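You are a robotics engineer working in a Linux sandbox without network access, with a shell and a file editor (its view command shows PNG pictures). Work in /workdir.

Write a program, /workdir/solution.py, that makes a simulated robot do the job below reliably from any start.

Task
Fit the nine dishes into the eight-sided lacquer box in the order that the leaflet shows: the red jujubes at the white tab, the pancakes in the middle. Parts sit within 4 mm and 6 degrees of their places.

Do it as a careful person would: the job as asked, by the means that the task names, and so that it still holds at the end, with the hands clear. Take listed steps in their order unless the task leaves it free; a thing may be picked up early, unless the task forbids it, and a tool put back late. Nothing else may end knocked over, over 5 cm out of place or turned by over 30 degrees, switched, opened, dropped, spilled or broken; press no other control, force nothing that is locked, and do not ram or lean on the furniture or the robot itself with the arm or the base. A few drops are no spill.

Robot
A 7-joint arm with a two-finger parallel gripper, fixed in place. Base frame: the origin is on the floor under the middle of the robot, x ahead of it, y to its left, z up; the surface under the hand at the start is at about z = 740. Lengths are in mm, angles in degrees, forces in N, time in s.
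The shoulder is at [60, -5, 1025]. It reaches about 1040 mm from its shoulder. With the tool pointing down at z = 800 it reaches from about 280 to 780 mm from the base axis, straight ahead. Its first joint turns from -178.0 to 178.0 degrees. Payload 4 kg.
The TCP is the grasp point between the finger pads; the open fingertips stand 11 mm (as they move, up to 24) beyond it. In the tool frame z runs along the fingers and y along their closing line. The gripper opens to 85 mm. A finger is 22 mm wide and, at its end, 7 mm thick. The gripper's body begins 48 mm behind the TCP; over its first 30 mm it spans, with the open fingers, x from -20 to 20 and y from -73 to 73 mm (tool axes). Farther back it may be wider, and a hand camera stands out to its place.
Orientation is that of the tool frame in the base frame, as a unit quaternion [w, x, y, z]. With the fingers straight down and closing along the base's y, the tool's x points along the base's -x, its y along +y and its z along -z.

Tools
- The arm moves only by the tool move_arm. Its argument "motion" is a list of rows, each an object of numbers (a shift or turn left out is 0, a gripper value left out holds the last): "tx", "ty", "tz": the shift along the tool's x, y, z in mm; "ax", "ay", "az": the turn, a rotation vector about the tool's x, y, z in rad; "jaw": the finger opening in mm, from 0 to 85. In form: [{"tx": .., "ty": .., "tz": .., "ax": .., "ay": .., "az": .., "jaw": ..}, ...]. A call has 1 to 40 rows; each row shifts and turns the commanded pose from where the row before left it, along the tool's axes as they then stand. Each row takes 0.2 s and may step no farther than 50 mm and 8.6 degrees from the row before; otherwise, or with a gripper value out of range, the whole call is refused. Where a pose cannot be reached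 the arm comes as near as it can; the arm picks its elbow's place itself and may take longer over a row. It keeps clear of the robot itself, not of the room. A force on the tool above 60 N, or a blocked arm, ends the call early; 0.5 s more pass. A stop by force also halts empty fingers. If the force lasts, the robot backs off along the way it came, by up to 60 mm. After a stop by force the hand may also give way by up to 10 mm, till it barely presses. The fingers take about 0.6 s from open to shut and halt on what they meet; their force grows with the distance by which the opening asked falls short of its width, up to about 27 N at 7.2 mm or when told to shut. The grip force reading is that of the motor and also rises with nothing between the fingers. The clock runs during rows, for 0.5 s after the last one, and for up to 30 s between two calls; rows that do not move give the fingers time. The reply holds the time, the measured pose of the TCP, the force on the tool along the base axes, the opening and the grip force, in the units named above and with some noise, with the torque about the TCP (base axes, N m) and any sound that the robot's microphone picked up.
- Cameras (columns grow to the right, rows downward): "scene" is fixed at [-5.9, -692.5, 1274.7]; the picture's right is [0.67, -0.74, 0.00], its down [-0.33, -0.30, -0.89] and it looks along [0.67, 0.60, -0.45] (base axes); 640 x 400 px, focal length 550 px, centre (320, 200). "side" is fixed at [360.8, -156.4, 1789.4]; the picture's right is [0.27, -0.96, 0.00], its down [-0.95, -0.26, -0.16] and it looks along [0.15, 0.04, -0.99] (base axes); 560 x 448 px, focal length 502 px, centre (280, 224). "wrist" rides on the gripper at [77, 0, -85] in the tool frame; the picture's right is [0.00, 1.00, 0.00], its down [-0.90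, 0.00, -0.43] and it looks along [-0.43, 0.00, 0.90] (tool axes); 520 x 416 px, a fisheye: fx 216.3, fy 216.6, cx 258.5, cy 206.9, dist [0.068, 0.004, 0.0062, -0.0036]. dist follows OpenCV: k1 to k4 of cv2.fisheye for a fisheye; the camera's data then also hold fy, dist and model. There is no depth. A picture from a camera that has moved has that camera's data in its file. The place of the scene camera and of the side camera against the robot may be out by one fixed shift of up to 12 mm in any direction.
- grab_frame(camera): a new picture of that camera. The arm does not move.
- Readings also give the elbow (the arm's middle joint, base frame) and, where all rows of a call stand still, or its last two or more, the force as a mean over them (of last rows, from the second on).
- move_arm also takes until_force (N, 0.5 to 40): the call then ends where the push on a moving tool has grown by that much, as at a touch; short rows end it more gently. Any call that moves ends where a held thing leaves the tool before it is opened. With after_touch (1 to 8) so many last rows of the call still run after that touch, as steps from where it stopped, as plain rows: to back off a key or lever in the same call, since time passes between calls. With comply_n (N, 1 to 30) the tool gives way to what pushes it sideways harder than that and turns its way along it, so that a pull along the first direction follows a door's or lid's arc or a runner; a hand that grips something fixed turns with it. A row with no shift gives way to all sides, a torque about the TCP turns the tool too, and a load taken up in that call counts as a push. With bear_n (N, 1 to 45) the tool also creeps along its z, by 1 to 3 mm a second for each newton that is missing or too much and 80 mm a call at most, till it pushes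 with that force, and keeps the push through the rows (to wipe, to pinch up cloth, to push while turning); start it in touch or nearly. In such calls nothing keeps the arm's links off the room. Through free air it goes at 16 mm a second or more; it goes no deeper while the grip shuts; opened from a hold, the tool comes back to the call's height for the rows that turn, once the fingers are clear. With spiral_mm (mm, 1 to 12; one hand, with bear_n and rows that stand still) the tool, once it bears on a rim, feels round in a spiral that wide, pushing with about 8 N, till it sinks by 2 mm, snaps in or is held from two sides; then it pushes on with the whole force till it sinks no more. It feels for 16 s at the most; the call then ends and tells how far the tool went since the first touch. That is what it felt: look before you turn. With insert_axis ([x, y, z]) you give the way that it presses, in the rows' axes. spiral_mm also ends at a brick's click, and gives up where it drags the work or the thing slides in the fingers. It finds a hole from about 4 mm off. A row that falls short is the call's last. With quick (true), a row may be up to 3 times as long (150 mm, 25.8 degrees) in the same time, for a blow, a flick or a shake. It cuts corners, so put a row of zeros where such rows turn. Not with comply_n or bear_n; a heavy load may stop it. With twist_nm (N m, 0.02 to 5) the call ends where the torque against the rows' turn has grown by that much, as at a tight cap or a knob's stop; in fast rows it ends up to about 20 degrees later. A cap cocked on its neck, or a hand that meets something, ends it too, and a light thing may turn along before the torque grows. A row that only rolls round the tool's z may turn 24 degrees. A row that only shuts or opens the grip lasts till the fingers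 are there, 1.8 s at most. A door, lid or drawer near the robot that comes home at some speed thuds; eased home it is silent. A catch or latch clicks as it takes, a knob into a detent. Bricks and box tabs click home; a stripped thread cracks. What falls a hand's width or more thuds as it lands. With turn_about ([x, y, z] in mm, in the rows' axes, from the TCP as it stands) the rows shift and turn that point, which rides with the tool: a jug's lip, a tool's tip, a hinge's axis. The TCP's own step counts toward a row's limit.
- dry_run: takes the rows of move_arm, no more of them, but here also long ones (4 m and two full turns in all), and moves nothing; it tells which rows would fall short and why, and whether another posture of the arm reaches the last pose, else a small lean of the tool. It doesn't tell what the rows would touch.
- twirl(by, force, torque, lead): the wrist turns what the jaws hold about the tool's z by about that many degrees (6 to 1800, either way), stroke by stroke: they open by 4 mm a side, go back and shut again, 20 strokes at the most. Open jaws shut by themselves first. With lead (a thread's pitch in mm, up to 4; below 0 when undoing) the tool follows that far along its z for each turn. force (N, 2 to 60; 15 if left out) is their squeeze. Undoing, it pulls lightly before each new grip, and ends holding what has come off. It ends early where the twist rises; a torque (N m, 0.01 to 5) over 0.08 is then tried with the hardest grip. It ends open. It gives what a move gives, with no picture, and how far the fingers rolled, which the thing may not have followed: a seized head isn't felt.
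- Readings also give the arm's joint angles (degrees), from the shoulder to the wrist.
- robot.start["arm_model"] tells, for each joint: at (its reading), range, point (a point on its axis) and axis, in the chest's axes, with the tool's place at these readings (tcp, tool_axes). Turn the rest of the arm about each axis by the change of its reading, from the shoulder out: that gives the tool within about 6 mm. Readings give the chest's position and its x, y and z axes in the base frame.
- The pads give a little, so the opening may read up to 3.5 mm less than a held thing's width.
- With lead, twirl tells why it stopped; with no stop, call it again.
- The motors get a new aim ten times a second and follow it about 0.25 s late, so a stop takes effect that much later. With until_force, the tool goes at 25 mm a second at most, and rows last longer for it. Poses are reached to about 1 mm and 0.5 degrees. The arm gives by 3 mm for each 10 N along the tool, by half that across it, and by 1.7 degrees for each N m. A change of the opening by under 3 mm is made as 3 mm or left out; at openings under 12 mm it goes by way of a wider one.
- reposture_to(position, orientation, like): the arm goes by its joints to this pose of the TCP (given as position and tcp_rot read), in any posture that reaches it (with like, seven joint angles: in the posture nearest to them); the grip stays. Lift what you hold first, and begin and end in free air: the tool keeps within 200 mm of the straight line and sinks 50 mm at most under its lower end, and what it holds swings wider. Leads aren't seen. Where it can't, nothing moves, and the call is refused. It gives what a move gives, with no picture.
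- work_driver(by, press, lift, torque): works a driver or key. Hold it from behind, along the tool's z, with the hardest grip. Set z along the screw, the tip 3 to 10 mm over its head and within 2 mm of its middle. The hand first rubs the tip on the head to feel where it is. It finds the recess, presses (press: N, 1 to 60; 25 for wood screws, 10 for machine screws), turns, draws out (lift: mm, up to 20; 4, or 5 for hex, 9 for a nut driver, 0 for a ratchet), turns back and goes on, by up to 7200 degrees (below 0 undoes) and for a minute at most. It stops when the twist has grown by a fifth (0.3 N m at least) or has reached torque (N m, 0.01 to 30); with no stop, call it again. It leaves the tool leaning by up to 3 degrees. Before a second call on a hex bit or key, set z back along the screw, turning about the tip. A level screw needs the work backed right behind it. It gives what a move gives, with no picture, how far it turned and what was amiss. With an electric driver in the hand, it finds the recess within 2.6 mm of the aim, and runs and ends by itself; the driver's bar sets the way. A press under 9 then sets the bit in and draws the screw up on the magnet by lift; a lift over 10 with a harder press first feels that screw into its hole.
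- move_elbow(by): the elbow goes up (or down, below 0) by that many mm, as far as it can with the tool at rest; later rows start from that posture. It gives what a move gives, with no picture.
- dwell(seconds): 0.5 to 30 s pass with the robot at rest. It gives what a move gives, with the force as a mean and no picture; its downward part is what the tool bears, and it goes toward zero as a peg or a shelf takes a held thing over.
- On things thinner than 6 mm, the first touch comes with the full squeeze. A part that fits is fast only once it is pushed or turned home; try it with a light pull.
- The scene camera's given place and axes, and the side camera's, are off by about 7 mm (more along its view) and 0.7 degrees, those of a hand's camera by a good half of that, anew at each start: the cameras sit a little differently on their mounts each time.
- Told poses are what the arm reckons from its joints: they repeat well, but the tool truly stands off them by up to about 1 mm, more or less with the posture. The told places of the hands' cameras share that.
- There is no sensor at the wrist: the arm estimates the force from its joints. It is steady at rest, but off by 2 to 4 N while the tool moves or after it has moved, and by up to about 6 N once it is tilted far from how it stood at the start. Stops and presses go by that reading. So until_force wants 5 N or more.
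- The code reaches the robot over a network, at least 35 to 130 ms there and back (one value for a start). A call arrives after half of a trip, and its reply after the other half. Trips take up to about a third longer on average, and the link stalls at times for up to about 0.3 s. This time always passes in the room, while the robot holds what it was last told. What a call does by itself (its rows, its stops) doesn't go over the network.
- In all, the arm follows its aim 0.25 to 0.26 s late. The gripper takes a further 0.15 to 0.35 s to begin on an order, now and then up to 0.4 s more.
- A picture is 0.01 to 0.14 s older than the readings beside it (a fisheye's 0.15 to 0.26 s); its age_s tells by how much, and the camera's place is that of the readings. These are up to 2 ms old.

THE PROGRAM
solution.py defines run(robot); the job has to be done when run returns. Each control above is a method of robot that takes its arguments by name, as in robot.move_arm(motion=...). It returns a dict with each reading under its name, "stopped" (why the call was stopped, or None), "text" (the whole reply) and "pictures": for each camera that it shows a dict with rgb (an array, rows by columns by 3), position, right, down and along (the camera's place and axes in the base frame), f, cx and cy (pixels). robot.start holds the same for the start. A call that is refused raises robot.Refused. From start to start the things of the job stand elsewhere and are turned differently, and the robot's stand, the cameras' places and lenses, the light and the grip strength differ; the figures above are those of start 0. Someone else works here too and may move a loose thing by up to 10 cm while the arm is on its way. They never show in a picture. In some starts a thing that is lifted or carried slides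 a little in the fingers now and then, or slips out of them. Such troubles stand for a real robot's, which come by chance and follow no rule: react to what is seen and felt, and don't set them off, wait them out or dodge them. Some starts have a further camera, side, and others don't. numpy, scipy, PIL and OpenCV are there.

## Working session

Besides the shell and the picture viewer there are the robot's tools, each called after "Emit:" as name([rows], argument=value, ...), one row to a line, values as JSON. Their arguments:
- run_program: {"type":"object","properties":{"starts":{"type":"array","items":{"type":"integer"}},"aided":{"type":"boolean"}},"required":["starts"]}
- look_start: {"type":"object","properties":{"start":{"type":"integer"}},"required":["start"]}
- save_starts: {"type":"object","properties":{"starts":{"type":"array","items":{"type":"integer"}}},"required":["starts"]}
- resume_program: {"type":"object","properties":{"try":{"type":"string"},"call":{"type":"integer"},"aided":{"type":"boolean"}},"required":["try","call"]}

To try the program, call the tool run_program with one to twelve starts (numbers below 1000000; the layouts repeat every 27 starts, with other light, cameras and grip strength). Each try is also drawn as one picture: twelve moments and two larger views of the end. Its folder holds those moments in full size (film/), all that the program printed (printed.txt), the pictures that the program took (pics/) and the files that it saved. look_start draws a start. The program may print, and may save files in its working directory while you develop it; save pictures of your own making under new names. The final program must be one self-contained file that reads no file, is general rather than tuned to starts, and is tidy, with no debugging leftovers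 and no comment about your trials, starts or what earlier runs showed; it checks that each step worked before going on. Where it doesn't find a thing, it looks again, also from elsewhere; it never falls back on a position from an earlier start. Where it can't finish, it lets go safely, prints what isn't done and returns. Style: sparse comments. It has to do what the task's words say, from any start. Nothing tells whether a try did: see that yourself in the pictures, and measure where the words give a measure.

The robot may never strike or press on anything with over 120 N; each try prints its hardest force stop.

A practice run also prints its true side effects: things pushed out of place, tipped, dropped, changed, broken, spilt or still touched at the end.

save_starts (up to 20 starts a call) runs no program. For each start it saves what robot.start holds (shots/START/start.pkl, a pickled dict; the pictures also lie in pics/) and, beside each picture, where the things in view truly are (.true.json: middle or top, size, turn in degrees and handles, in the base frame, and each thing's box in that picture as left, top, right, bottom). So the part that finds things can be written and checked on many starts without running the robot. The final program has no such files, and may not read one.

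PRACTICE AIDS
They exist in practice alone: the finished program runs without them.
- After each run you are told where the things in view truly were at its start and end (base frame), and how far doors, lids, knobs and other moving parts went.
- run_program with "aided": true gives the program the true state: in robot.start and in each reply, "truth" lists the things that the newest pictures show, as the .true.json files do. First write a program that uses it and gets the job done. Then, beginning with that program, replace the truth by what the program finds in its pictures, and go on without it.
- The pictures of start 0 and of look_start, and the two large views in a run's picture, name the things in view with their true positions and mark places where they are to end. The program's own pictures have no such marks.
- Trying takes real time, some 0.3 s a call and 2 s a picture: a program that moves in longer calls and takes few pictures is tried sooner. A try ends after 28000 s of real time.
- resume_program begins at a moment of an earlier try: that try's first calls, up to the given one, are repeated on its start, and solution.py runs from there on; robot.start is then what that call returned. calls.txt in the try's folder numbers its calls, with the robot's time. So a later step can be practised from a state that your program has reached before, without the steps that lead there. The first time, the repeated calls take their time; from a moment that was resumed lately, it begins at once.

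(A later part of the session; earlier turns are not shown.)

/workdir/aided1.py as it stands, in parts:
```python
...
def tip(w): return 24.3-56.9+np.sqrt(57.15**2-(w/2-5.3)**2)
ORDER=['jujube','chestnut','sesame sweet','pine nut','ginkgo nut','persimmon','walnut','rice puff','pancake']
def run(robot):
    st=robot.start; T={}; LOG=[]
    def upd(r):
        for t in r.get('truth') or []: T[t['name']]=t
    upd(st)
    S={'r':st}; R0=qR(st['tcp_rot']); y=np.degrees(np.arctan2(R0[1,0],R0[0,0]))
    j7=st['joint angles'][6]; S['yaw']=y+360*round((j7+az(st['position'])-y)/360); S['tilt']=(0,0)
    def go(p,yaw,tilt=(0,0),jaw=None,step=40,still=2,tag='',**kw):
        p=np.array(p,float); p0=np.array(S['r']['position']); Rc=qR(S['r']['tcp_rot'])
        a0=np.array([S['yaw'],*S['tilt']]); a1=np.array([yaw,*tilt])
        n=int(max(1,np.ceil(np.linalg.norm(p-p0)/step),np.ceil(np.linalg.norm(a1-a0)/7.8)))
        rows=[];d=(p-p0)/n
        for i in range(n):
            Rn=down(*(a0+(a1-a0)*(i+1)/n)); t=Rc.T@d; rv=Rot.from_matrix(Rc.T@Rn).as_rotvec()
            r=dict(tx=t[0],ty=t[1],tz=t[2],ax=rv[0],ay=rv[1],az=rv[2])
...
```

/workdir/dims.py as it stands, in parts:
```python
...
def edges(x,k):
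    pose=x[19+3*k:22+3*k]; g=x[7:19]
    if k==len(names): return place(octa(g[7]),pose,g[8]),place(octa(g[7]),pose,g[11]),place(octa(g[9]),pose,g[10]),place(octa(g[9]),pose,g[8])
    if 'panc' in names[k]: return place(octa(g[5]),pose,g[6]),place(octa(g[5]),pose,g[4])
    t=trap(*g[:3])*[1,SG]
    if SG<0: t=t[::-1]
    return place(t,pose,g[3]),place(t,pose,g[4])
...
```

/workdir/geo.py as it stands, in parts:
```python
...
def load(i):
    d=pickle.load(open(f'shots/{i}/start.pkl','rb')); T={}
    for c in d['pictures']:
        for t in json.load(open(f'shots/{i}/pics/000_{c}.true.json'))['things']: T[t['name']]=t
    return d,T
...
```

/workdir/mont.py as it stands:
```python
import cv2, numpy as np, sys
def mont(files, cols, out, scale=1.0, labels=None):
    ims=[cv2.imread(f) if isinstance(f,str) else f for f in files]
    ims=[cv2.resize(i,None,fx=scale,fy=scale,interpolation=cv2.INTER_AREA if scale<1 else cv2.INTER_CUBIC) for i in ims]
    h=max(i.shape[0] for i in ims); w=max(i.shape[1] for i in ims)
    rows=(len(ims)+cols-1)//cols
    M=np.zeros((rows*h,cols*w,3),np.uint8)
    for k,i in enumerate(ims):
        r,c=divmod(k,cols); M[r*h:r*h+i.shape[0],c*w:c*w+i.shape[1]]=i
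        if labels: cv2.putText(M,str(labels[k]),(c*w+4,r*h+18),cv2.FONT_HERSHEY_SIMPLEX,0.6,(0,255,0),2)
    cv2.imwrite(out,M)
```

View /workdir/v/a.png

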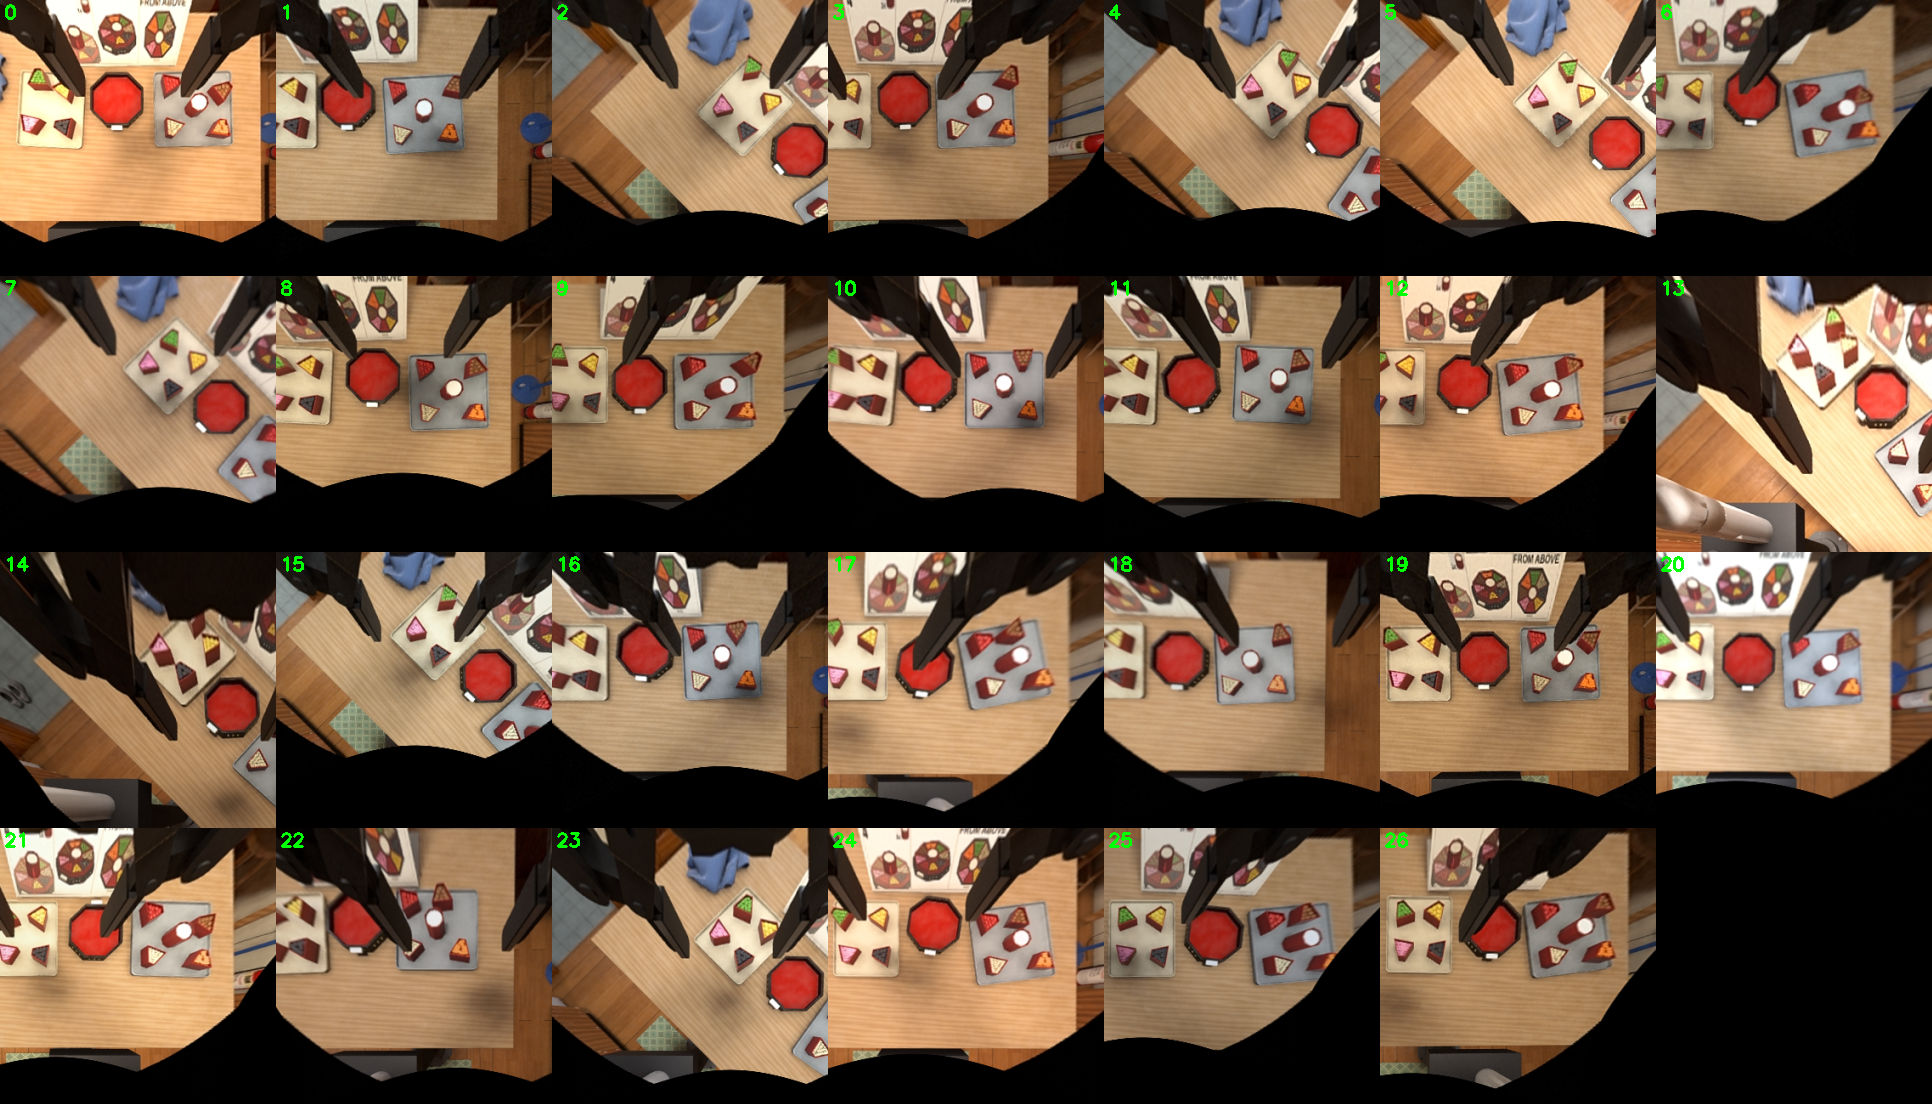

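```bash
cd /workdir && cat > part1.py <<'EOF'
"""Fits the nine dishes into the eight-sided lacquer box, guided by the wrist camera."""
import cv2
import numpy as np
from scipy.ndimage import maximum_filter
from scipy.optimize import linear_sum_assignment
from scipy.spatial.transform import Rotation

TABLE = 740.0
UP = np.array([0.0, 0.0, 1.0])

# In the leaflet's order: anticlockwise from the white tab, the pancakes last.
# Colours are log(green), log(red / green) and log(green / blue).
FOODS = {
    "jujube": (4.10, 1.12, 0.12),
    "chestnut": (5.29, 0.18, 0.84),
    "sesame sweet": (4.33, 0.12, 0.03),
    "pine nut": (5.25, 0.11, 0.23),
    "ginkgo nut": (5.05, -0.33, 0.89),
    "persimmon": (4.95, 0.52, 0.73),
    "walnut": (4.26, 0.46, 0.46),
    "rice puff": (5.05, 0.38, -0.14),
    "pancake": (5.44, 0.03, 0.05),
}
WOOD = np.array([5.03, 0.23, 0.32])


def unit(v):
    return v / (np.linalg.norm(v, axis=-1, keepdims=True) + 1e-12)


def dot(a, b):
    return (a * b).sum(-1)


def wrap(angle, period=360.0):
    return (angle + period / 2) % period - period / 2


def spin(yaw):
    return Rotation.from_euler("z", yaw, degrees=True).as_matrix()


def octagon(apothem):
    angles = np.radians(np.arange(8) * 45 - 112.5)
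    return np.c_[np.cos(angles), np.sin(angles)] * apothem / np.cos(np.pi / 8)


def finger_reach(opening):
    """How far the fingertips stand beyond the TCP."""
    return np.sqrt(57.15 ** 2 - (opening / 2 - 5.3) ** 2) - 32.6


class Shape:
    """An open-topped convex prism, with sample points along its edges."""

    def __init__(self, outline, height, wall, floor, period, step):
        self.outline, self.height, self.floor, self.period = np.array(outline, float), height, floor, period
        count = len(self.outline)
        along = unit(np.roll(self.outline, -1, 0) - self.outline)
        self.normals = np.c_[along[:, 1], -along[:, 0], np.zeros(count)]
        self.offsets = dot(self.normals[:, :2], self.outline)
        self.radius = np.linalg.norm(self.outline, axis=1).max()
        self.wall = wall
        before = np.roll(self.normals, 1, 0)
        mitre = (before + self.normals) / (1 + dot(before, self.normals))[:, None]
        outer = np.c_[self.outline, np.zeros(count)]
        inner = outer - wall * mitre
        rows = []

        def edge(a, b, face, other, kind):
            n = max(2, int(np.linalg.norm(b - a) / step))
            for t in np.linspace(0.12, 0.88, n):
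                rows.append(np.r_[a + t * (b - a), unit(b - a), face, other, kind])

        for i, normal in enumerate(self.normals):
            j = (i + 1) % count
            edge(outer[i] + height * UP, outer[j] + height * UP, UP, normal, 0)
            edge(outer[i], outer[j], -UP, normal, 1)
            edge(outer[i], outer[i] + height * UP, before[i], normal, 2)
            if floor:
                edge(inner[i] + height * UP, inner[j] + height * UP, UP, -normal, 3)
                edge(inner[i] + floor * UP, inner[j] + floor * UP, UP, -normal, 4)
        rows = np.array(rows)
        self.points, self.tangents, self.faces, self.others = np.split(rows[:, :12], 4, axis=1)
        self.kinds = rows[:, 12].astype(int)

    def outside(self, points):
        """Distance of local points beyond the outline, negative inside."""
        return (points @ self.normals.T - self.offsets).max(-1)


WEDGE = Shape([(-35.3, -28), (35.3, -28), (12.1, 28), (-12.1, 28)], 32, 2.5, 20, 360, 4)
DRUM = Shape(octagon(29.4), 46, 2.5, None, 45, 4)
BOX = Shape(octagon(95.5), 26, 7, 12, 45, 6)


class Body:
    """A shape at a pose; pos is the middle of its underside."""

    def __init__(self, shape, pos, rot):
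        self.shape, self.pos, self.rot = shape, np.array(pos, float), np.array(rot, float)

    def copy(self):
        return Body(self.shape, self.pos, self.rot)

    def world(self, local):
        return np.asarray(local) @ self.rot.T + self.pos

    def local(self, points):
        return (np.asarray(points) - self.pos) @ self.rot

    @property
    def top(self):
        return self.world(self.shape.height * UP)

    @property
    def yaw(self):
        return np.degrees(np.arctan2(self.rot[1, 0] - self.rot[0, 1], self.rot[0, 0] + self.rot[1, 1]))

    @property
    def tilt(self):
        return np.degrees(np.arccos(np.clip(self.rot[2, 2], -1, 1)))

    def shift(self, step, pivot):
        turn = Rotation.from_rotvec(step[3:]).as_matrix()
        self.pos, self.rot = pivot + turn @ (self.pos - pivot) + step[:3], turn @ self.rot

    def hides(self, eye, points, margin):
        shape = self.shape
        start, ends = self.local(eye), self.local(points)
        normals = np.r_[shape.normals, [UP, -UP]]
        room = np.r_[shape.offsets + margin, shape.height + margin, margin] - normals @ start
        rate = (ends - start) @ normals.T
        cut = room / np.where(np.abs(rate) < 1e-9, 1e-9, rate)
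        enter = np.where(rate < 0, cut, 0).max(1)
        leave = np.where(rate >= 0, cut, 1).min(1)
        hidden = enter < np.minimum(leave, 1)
        if shape is BOX or margin < 0:
            mouth = start + (ends - start) * cut[:, [-2]]
            hollow = (shape.outside(mouth) < -shape.wall - margin) & (shape.outside(ends) < 1 - shape.wall)
            hidden &= ~hollow
        return hidden


class Mount:
    """How the camera sits off its told place, and how far blur pulls outlines inward."""

    def __init__(self):
        self.offset = np.zeros(6)
        self.bleed = 0.3


class View:
    def __init__(self, picture, tool_pos, tool_rot, opening, mount):
        self.picture, self.mount = picture, mount
        self.tool_pos, self.tool_rot, self.opening = tool_pos, tool_rot, opening
        self.rgb = picture["rgb"].astype(np.float32)
        self.log = np.log(cv2.GaussianBlur(self.rgb, (0, 0), 0.7) + 6)
        self.update()

    def update(self):
        told = np.array([self.picture[k] for k in ("right", "down", "along")], float).T
        self.eye = np.array(self.picture["position"], float) + told @ self.mount.offset[:3]
        self.rot = told @ Rotation.from_rotvec(self.mount.offset[3:]).as_matrix()
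        self.mask = self.clear_pixels()

    def project(self, points):
        lens = self.picture
        ray = (np.asarray(points) - self.eye) @ self.rot
        off = np.hypot(ray[..., 0], ray[..., 1]) + 1e-9
        angle = np.minimum(np.arctan2(off, ray[..., 2]), 1.5)
        scale = angle * np.polyval([*lens["dist"][::-1], 1], angle ** 2) / off
        return ray[..., :2] * scale[..., None] * (lens["f"], lens["fy"]) + (lens["cx"], lens["cy"])

    def clear_pixels(self):
        """The part of the picture that lies within the lens and is not covered by the hand."""
        rows, cols = self.rgb.shape[:2]
        mask = np.zeros((rows, cols), np.uint8)
        cv2.circle(mask, (cols // 2, rows // 2), cols // 2 - 12, 1, -1)
        mask[:4] = mask[-4:] = 0
        half, tip = self.opening / 2, finger_reach(self.opening)
        parts = [[(x, y, z) for x in (-38, 38) for y in (-60, 60) for z in (-58, -110)]]
        for side in (-1, 1):
            pad = [(11, half, tip), (11, half + 8, tip), (11, half, tip - 38), (11, half + 15, tip - 38)]
            link = [(15, half + 4, tip - 38), (15, half + 30, tip - 42), (20, 4, -80), (20, 80, -75)]
            parts += [[(s * x, side * y, z) for x, y, z in part for s in (-1, 1)] for part in (pad, link)]
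        for part in parts:
            corners = np.array(part) @ self.tool_rot.T + self.tool_pos
            pixels = self.project(np.r_[corners, ((corners[:, None] + corners) / 2).reshape(-1, 3)])
            cv2.fillConvexPoly(mask, cv2.convexHull(pixels.round().astype(np.int32)), 0)
        return cv2.erode(mask, np.ones((5, 5), np.uint8))

    def sample(self, image, pixels, order=cv2.INTER_LINEAR):
        grid = pixels.reshape(len(pixels), -1, 2).astype(np.float32)
        return cv2.remap(image, grid, None, order).reshape(pixels.shape[:-1] + image.shape[2:])

    def sees(self, points, others=()):
        seen = self.sample(self.mask, self.project(points), cv2.INTER_NEAREST) > 0
        for other in others:
            seen &= ~other.hides(self.eye, points, 2.0)
        return seen

    def colours(self, points):
        red, green, blue = np.moveaxis(self.sample(self.log, self.project(points)), -1, 0)
        return np.stack([green, red - green, green - blue], -1)


def outline(view, body, others):
    """The body's visible edge points, their normals in the picture, and how these follow a shift."""
    shape = body.shape
    rays = body.local(view.eye) - shape.points
    front, side = dot(unit(rays), shape.faces), dot(unit(rays), shape.others)
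    keep = np.where(shape.kinds == 4, side > 0.12, front * side < 0)
    keep &= (shape.kinds != 2) | (np.minimum(abs(front), abs(side)) > 0.04)
    keep &= (shape.kinds != 4) | ~body.hides(view.eye, body.world(shape.points), -0.3)
    across = unit(np.cross(shape.tangents, rays))
    across *= np.sign(dot(across, np.where((shape.kinds == 4)[:, None], 0, shape.faces) + shape.others))[:, None]
    points, kinds = body.world(shape.points[keep]), shape.kinds[keep]
    if len(points):
        seen = view.sees(points, others)
        points, kinds, across = points[seen], kinds[seen], across[keep][seen] @ body.rot.T
    if not len(points):
        return None
    pixels = view.project(points)
    jacobian = (view.project(points[:, None] + 0.1 * np.eye(3)) - pixels[:, None]) / 0.1
    tangent = unit(np.einsum("nij,ni->nj", jacobian, shape.tangents[keep][seen] @ body.rot.T))
    normal = np.c_[-tangent[:, 1], tangent[:, 0]]
    normal *= np.sign(dot(normal, np.einsum("nij,ni->nj", jacobian, across)))[:, None]
    return points, kinds, pixels, normal, np.einsum("nij,nj->ni", jacobian, normal)


def measure(view, body, others, reach):
    """Looks for the body's edges within reach (pixels) of where they should be."""
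    found = outline(view, body, others)
    if found is None:
        return None
    points, kinds, pixels, normal, slope = found
    steps = np.arange(-np.ceil(reach) - 1.5, np.ceil(reach) + 1.6, 0.5)
    line = pixels[:, None] + steps[:, None] * normal[:, None]
    aside = np.c_[-normal[:, 1], normal[:, 0]][:, None]
    profile = sum(view.sample(view.rgb, line + k * aside, cv2.INTER_CUBIC) for k in (-1, 0, 1)) / 3
    rise = profile[:, 3:] - profile[:, :-3]
    steps = (steps[3:] + steps[:-3]) / 2
    strength = np.linalg.norm(rise, axis=2) * np.where(rise.sum(2) > 0, 1.0, 0.5)
    strength /= np.sqrt(profile.mean((1, 2)) + 20)[:, None]
    middle = strength[:, 1:-1]
    peaks = (middle >= strength[:, :-2]) & (middle > strength[:, 2:])
    best = (middle * peaks * np.exp(-(steps[1:-1] / reach) ** 2)).argmax(1)
    rows = np.arange(len(points))
    low, peak, high = (strength[rows, best + k] for k in range(3))
    miss = steps[best + 1] + 0.25 * (low - high) / np.minimum(low - 2 * peak + high, -1e-6)
    weight = np.clip(peak - 0.5, 0, 1.5) / 1.5 * peaks[rows, best]
    return points, kinds, slope, np.where(weight > 0, miss + view.mount.bleed, 0), weight


def fit(views, group, others, spread, reaches=(5, 3, 2, 1.5, 1.5)):
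    """Moves a rigid group of bodies onto its edges in the views.

    spread: how far it may be off along x, y, z (mm) and about them (degrees).
    Returns the share of its edge points that then match.
    """
    prior = 1 / (np.array(spread) * np.r_[1, 1, 1, [np.pi / 180] * 3]) ** 2
    moved, share = np.zeros(6), 0.0
    for reach in reaches:
        pivot = group[0].top
        found = [measure(view, body, [b for b in [*group, *others] if b is not body], reach)
                 for view in views for body in group]
        found = [f for f in found if f]
        if not found:
            return 0.0
        points, _, slope, miss, weight = (np.concatenate(column) for column in zip(*found))
        jacobian = np.c_[slope, np.cross(points - pivot, slope)]
        step = solve(jacobian, miss, weight, prior, moved, reach)
        for body in group:
            body.shift(step, pivot)
        moved += step
        share = ((abs(miss - jacobian @ step) < 1) * np.minimum(3 * weight, 1)).sum() / max(len(miss), 12)
    return share


def solve(jacobian, miss, weight, prior, moved, reach):
    """A robust least-squares step."""
    step = np.zeros(len(prior))
    for scale in (reach, reach / 2, reach / 3, reach / 3):
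        trust = weight / (1 + ((miss - jacobian @ step) / scale) ** 2)
        weighted = jacobian.T * trust
        step = np.linalg.solve(weighted @ jacobian + np.diag(prior), weighted @ miss - prior * moved)
    return step
EOF
cat > dev.py <<'EOF'
import pickle,glob,sys,time
from mont import mont
exec(open('part1.py').read())
def qR(q): return Rotation.from_quat([q[1],q[2],q[3],q[0]]).as_matrix()
def recs(d):
    return [pickle.load(open(f,'rb')) for f in sorted(glob.glob(d+'/rec_*.pkl'))]
def mkview(r,m):
    s=r['state']; return View(r['cam'],np.array(s['position']),qR(s['tcp_rot']),s['width'],m)
def tbodies(T):
    out={}
    for n in FOODS:
        t=T.get(n+' dish')
        if t:
            sh=DRUM if n=='pancake' else WEDGE
            out[n]=Body(sh,[*t['centre'][:2],t['centre'][2]-sh.height/2],spin(t['yaw']))
    t=T['eight-sided lacquer box']; a=np.radians(t['yaw'])
    out['box']=Body(BOX,[*(np.array(t['centre'][:2])+8*np.array([-np.sin(a),np.cos(a)])),740],spin(t['yaw']))
    return out
def draw(v,B,S=2,crop=None,gam=.7):
    im=np.ascontiguousarray((255*(v.rgb[...,::-1]/255)**gam).astype(np.uint8))
    im=cv2.resize(im,None,fx=S,fy=S,interpolation=cv2.INTER_CUBIC)
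    mk=cv2.resize(v.mask,None,fx=S,fy=S,interpolation=cv2.INTER_NEAREST)
    cv2.drawContours(im,cv2.findContours(mk,cv2.RETR_LIST,cv2.CHAIN_APPROX_NONE)[0],-1,(255,128,0),1)
    B=list(B)
    for b in B:
        f=outline(v,b,[o for o in B if o is not b])
        if f is None: continue
        for k,p,n in zip(f[1],f[2],f[3]):
            q=(p+.5)*S-.5
            cv2.circle(im,(int(q[0]*16),int(q[1]*16)),14,[(0,255,0),(0,255,0),(0,255,0),(255,255,0),(255,0,255)][k],-1,cv2.LINE_AA,4)
    if crop is not None:
        c=v.project(crop[0]); h=crop[1]; im=cv2.getRectSubPix(im,(2*h*S,2*h*S),(float(c[0]*S),float(c[1]*S)))
    return im
DIRS=sorted(glob.glob('runs/006_*'))+['runs/005_start25']
EOF
cat >> part1.py <<'EOF'


def calibrate(views, bodies, mount):
    """Finds the camera's true seat from views of upright bodies that stand on known levels."""
    count = 7 + 3 * len(bodies)
    prior = 1 / np.r_[[4.0] * 3, [0.012] * 3, 0.3, [10, 10, 0.2] * len(bodies)] ** 2
    moved = np.zeros(count)
    for reach in (10, 7, 5, 3, 2, 1.5, 1.5):
        blocks = []
        for view in views:
            for k, body in enumerate(bodies):
                found = measure(view, body, [b for b in bodies if b is not body], reach)
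                if found:
                    points, kinds, slope, miss, weight = found
                    jacobian = np.zeros((len(points), count))
                    jacobian[:, :6] = -np.c_[slope @ view.rot, np.cross(points - view.eye, slope) @ view.rot]
                    jacobian[:, 6] = -1.0 * (reach < 3)
                    jacobian[:, 7 + 3 * k:10 + 3 * k] = np.c_[slope[:, :2], np.cross(points - body.pos, slope)[:, 2]]
                    blocks.append((jacobian, miss, weight * ((kinds < 3) | (reach < 3))))
        jacobian, miss, weight = (np.concatenate(column) for column in zip(*blocks))
        step = solve(jacobian, miss, weight, prior, moved, reach)
        moved += step
        mount.offset += step[:6]
        mount.bleed += step[6]
        for body, (x, y, turn) in zip(bodies, step[7:].reshape(-1, 3)):
            body.shift(np.array([x, y, 0, 0, 0, turn]), body.pos)
        for view in views:
            view.update()
    return np.mean((abs(miss - jacobian @ step) < 1) & (weight > 0))
EOF
cat > t1.py <<'EOF'
exec(open('dev.py').read())
np.set_printoptions(precision=2,suppress=True,linewidth=200)
ims=[];M={}
for d in DIRS:
    R=recs(d); T=tbodies(R[9]['truth'])
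    for mode in ('box','all'):
        m=Mount(); V=[mkview(r,m) for r in R[:10]]
        B={k:b.copy() for k,b in T.items() if mode=='all' or k=='box'}
        t=time.time(); s=calibrate(V,list(B.values()),m)
        print(d[5:],mode,round(s,2),m.offset[:3],np.degrees(m.offset[3:]),round(m.bleed,2),'box',(B['box'].pos-T['box'].pos)[:2],round(B['box'].yaw-T['box'].yaw,2),round(time.time()-t,1))
    M[d]=(m.offset,m.bleed)
    print('     ',np.array([np.r_[(B[k].pos-T[k].pos)[:2],wrap(B[k].yaw-T[k].yaw)] for k in FOODS]).T.tolist().__repr__()[:0], np.array([np.r_[(B[k].pos-T[k].pos)[:2],wrap(B[k].yaw-T[k].yaw)] for k in FOODS]).mean(0),np.array([np.r_[(B[k].pos-T[k].pos)[:2],wrap(B[k].yaw-T[k].yaw)] for k in FOODS]).std(0))
    if d.endswith('19'):
        for i in (4,10,12,-1): ims.append(draw(mkview(R[i],m),tbodies(R[i]['truth']).values()))
pickle.dump(M,open('mounts.pkl','wb'))
mont(ims,2,'v/a.png',0.95)
EOF
python3 t1.py
```

```text
006_start10 box 0.94 [-4.01  1.83  1.55] [-0.47  0.18 -0.36] -0.14 box [ 0.13 -1.14] -0.55 0.1
006_start10 all 0.83 [-3.53  2.32  2.34] [-0.38  0.1  -0.41] 0.28 box [-0.03 -1.14] -0.51 0.9
       [ 0.09 -0.84  0.12] [0.3  0.86 0.53]
006_start11 box 0.96 [-1.1  -0.68  2.23] [-0.41  0.2  -0.16] -0.27 box [-0.45 -0.3 ] -0.28 0.1
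006_start11 all 0.86 [-0.67 -0.78  3.01] [-0.44  0.12 -0.23] 0.2 box [-0.56 -0.34] -0.21 0.8
       [-0.73  0.13  0.41] [0.57 0.68 0.4 ]
006_start19 box 0.94 [-0.7   3.77 -7.94] [0.03 0.26 0.72] -0.25 box [ 0.79 -0.56] -0.07 0.1
006_start19 all 0.85 [-0.11  3.69 -7.42] [0.02 0.16 0.59] 0.11 box [ 0.72 -0.55] 0.03 0.9
       [ 0.92 -0.56 -0.05] [0.61 0.97 0.37]
006_start20 box 0.93 [ 2.08 -0.39 -6.74] [-0.09 -0.06 -0.11] 0.03 box [-0.26 -1.38] 0.26 0.1
006_start20 all 0.83 [ 2.41  1.08 -5.79] [ 0.23 -0.12 -0.15] 0.38 box [-0.43 -1.32] 0.22 0.9
       [-0.48 -1.6   0.23] [0.58 0.74 0.27]
006_start21 box 0.97 [ 1.   -0.87 -6.28] [-0.43  0.08 -0.1 ] -0.26 box [-0.27  0.74] -0.3 0.1
006_start21 all 0.87 [ 1.01 -0.33 -5.33] [-0.33  0.08 -0.12] 0.19 box [-0.45  0.87] -0.3 0.9
       [-0.19  0.27  0.19] [0.28 0.67 0.5 ]
006_start22 box 0.95 [-0.22 -0.97  4.82] [0.46 0.09 0.21] -0.18 box [ 1.16 -0.89] -0.29 0.1
006_start22 all 0.83 [ 0.68 -0.7   5.37] [ 0.52 -0.08  0.14] 0.24 box [ 1.15 -0.99] -0.31 0.9
       [ 0.72 -1.4  -0.11] [0.6  0.81 0.27]
006_start24 box 0.97 [ 2.41  1.91 -2.97] [-0.14  0.02 -0.28] -0.21 box [0.11 0.04] -0.02 0.1
006_start24 all 0.85 [ 2.56  2.37 -2.19] [-0.03 -0.01 -0.28] 0.22 box [-0.03  0.12] -0.02 0.9
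       [ 0.28 -0.14 -0.2 ] [0.29 0.7  0.55]
006_start8 box 0.95 [-2.25  3.41 -2.01] [-0.09  0.    0.33] -0.25 box [0.68 0.36] 0.13 0.1
006_start8 all 0.84 [-1.73  3.91 -1.08] [ 0.01 -0.09  0.28] 0.2 box [0.52 0.33] 0.18 0.9
       [ 0.36 -0.25 -0.5 ] [0.69 0.49 0.48]
005_start25 box 0.94 [-4.62 -2.62  0.37] [-0.63  0.19 -0.09] -0.19 box [-0.86 -0.05] 0.4 0.1
005_start25 all 0.86 [-4.36 -1.75  1.38] [-0.43  0.14 -0.15] 0.27 box [-1.03  0.05] 0.43 0.9
       [-0.7  -0.62  0.4 ] [0.78 0.5  0.24]
```

View /workdir/v/a.png

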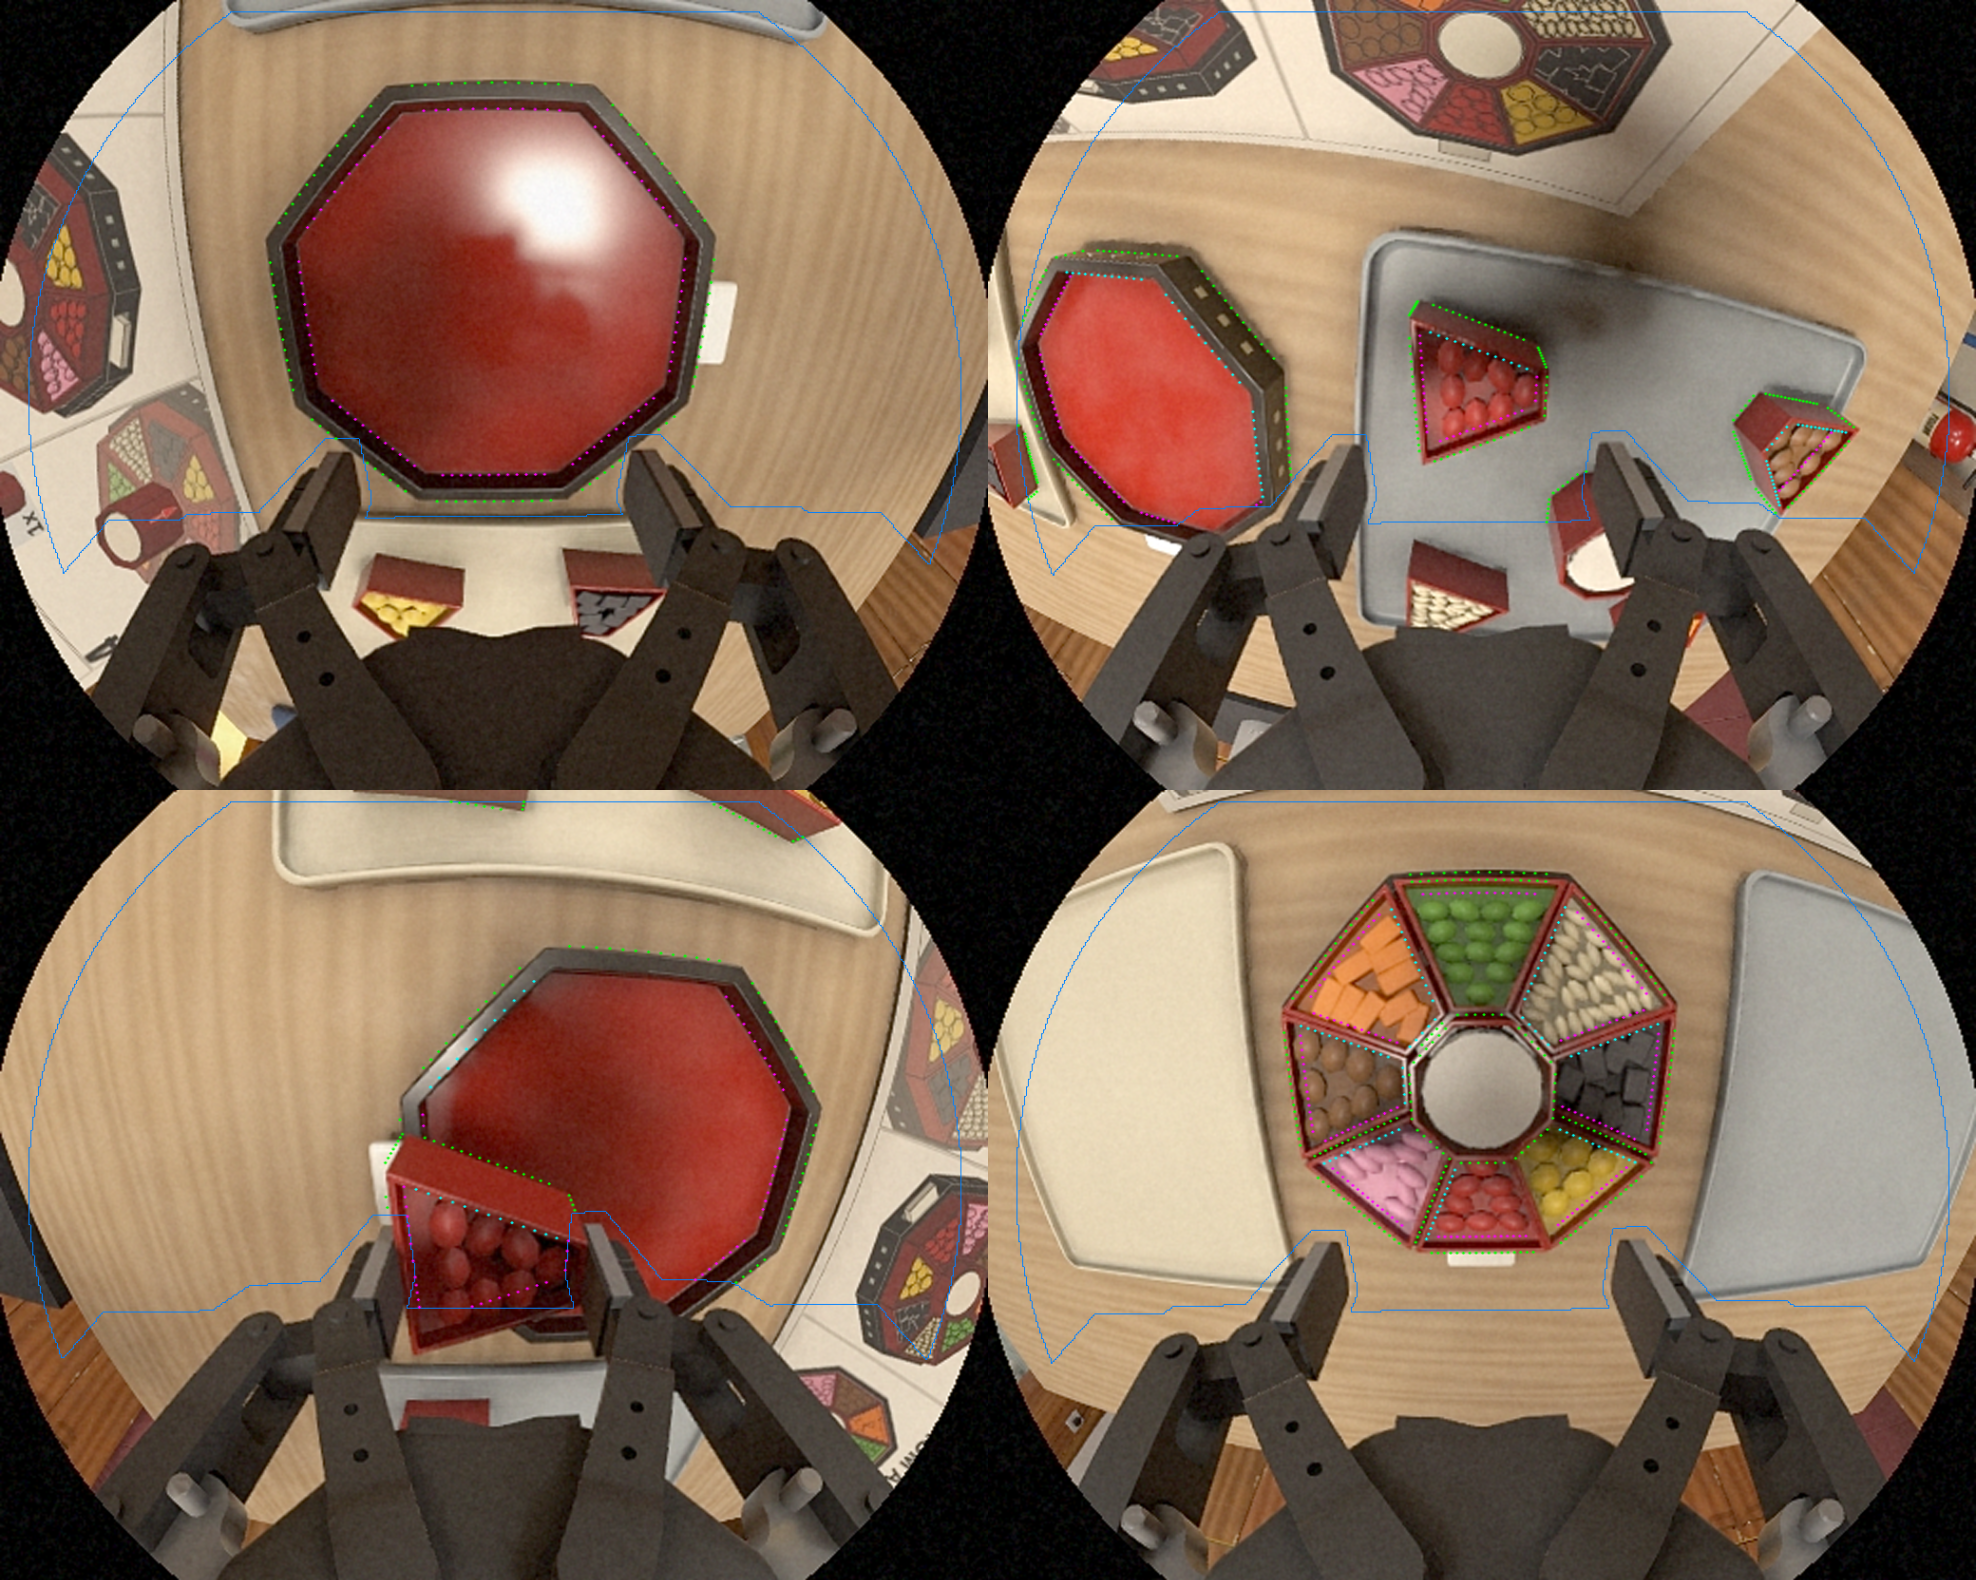

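```bash
cd /workdir && sed -i 's/for x in (-38, 38) for y in (-60, 60) for z in (-58, -110)/for x in (-30, 30) for y in (-40, 40) for z in (-68, -110)/' part1.py && cat > t2.py <<'EOF'
exec(open('dev.py').read())
np.set_printoptions(precision=2,suppress=True,linewidth=200)
M=pickle.load(open('mounts.pkl','rb'))
WEDGE.__init__(WEDGE.outline,32,2.5,float(sys.argv[1]),360,4)
SH=[WEDGE,DRUM,BOX]
runs=[]
for d in DIRS:
    R=recs(d); T=tbodies(R[9]['truth']); m=Mount(); m.offset,m.bleed=M[d]
    B={k:b.copy() for k,b in T.items()}
    V=[]
    for i,r in enumerate(R):
        if r['tag'] in('survey','cal') or r['tag'].startswith('hover'):
            t=tbodies(r['truth']); use=[k for k in B if np.linalg.norm(t[k].pos-T[k].pos)<.5]
            V.append((mkview(r,m),use,[t[k] for k in t if k not in use]))
    runs.append((m,B,V))
NP=3*5*2; per=7+30; n=NP+per*len(runs)
def hn(sh,pts,body):
    l=body.local(pts); return sh.normals[(l@sh.normals.T-sh.offsets).argmax(1)]@body.rot.T
tot=np.zeros(NP)
for it,reach in enumerate((3,2,1.5,1.5)):
    J=[];Y=[];W=[];K=[]
    for ri,(m,B,V) in enumerate(runs):
        o=NP+per*ri
        for v,use,oth in V:
            for k,(nm,b) in enumerate(B.items()):
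                if nm not in use: continue
                f=measure(v,b,[B[u] for u in use if u!=nm]+oth,reach)
                if not f: continue
                p,kind,sl,miss,w=f; j=np.zeros((len(p),n),np.float32)
                j[:,o:o+6]=-np.c_[sl@v.rot,np.cross(p-v.eye,sl)@v.rot]; j[:,o+6]=-1
                j[:,o+7+3*k:o+10+3*k]=np.c_[sl[:,:2],np.cross(p-b.pos,sl)[:,2]]
                c=(SH.index(b.shape)*5+kind)*2; r=np.arange(len(p))
                j[r,c]=dot(sl,hn(b.shape,p,b)); j[r,c+1]=sl[:,2]
                J.append(j);Y.append(miss);W.append(w);K.append(c//2)
    J,Y,W,K=map(np.concatenate,(J,Y,W,K))
    pr=np.r_[np.full(NP,1/3.**2),np.tile(1/np.r_[[4.]*3,[.012]*3,.3,[10,10,.2]*10]**2,len(runs))]
    pr[1]=1e4; pr[21]=1e4
    x=solve(J,Y,W,pr,np.zeros(n),reach); res=Y-J@x
    for ri,(m,B,V) in enumerate(runs):
        s=x[NP+per*ri:][:per]; m.offset=m.offset+s[:6]; m.bleed+=s[6]
        for b,(a,c,t) in zip(B.values(),s[7:].reshape(-1,3)): b.shift(np.array([a,c,0,0,0,t]),b.pos)
        for v,_,_ in V: v.update()
for i in range(15):
    if (K==i).any(): print('WDB'[i//5],['top','bot','vert','inrim','floor'][i%5],(K==i).sum(),x[2*i:2*i+2],'mad',np.median(abs(res[K==i])).round(2),'inl',np.mean((abs(res[K==i])<1)&(W[K==i]>0)).round(2),'w',W[K==i].mean().round(2))
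print([round(r[0].bleed,2) for r in runs]); print([round(r[0].offset[2],1) for r in runs])
EOF
python3 t2.py 23; python3 t2.py 26
```

```text
W top 14889 [ 0.1  -0.01] mad 0.25 inl 0.95 w 0.99
W bot 12790 [0.22 1.07] mad 0.18 inl 0.95 w 0.97
W vert 7876 [-0.06  0.  ] mad 0.17 inl 0.98 w 0.99
W inrim 10165 [-0.32  0.28] mad 0.4 inl 0.8 w 0.97
W floor 10885 [-0.34  1.73] mad 0.4 inl 0.73 w 0.91
D top 1867 [0.19 0.23] mad 0.24 inl 0.96 w 0.99
D bot 1974 [0.33 1.34] mad 0.17 inl 0.96 w 0.97
D vert 1454 [ 0.21 -0.  ] mad 0.2 inl 0.92 w 0.93
B top 8581 [ 0.1 -0. ] mad 0.18 inl 0.98 w 0.99
B bot 2612 [0.24 1.75] mad 0.21 inl 0.9 w 0.93
B vert 329 [-0.21 -0.  ] mad 0.23 inl 0.91 w 0.94
B inrim 2142 [-1.07  0.32] mad 0.24 inl 0.9 w 0.96
B floor 7558 [-2.08  1.74] mad 0.19 inl 0.99 w 1.0
[np.float64(0.43), np.float64(0.32), np.float64(0.28), np.float64(0.54), np.float64(0.32), np.float64(0.4), np.float64(0.36), np.float64(0.33), np.float64(0.35)]
[np.float64(2.8), np.float64(3.5), np.float64(-6.9), np.float64(-5.3), np.float64(-5.0), np.float64(5.9), np.float64(-1.9), np.float64(-0.7), np.float64(1.6)]
W top 14876 [ 0.12 -0.01] mad 0.25 inl 0.96 w 0.99
W bot 12790 [0.23 1.03] mad 0.18 inl 0.96 w 0.97
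W vert 7856 [-0.02  0.  ] mad 0.17 inl 0.98 w 0.99
W inrim 10149 [-0.35  0.25] mad 0.41 inl 0.8 w 0.97
W floor 11223 [-0.76 -0.01] mad 0.42 inl 0.78 w 0.97
D top 1870 [0.21 0.23] mad 0.24 inl 0.97 w 0.99
D bot 1967 [0.34 1.29] mad 0.18 inl 0.96 w 0.97
D vert 1452 [ 0.23 -0.  ] mad 0.19 inl 0.92 w 0.93
B top 8582 [0.12 0.  ] mad 0.18 inl 0.98 w 0.99
B bot 2612 [0.26 1.73] mad 0.21 inl 0.9 w 0.93
B vert 328 [-0.17 -0.  ] mad 0.22 inl 0.91 w 0.94
B inrim 2136 [-1.1   0.31] mad 0.24 inl 0.9 w 0.96
B floor 7559 [-2.09  1.72] mad 0.2 inl 0.99 w 0.99
[np.float64(0.45), np.float64(0.34), np.float64(0.3), np.float64(0.56), np.float64(0.34), np.float64(0.42), np.float64(0.38), np.float64(0.36), np.float64(0.38)]
[np.float64(2.8), np.float64(3.5), np.float64(-6.9), np.float64(-5.3), np.float64(-4.9), np.float64(5.9), np.float64(-1.9), np.float64(-0.7), np.float64(1.6)]
```

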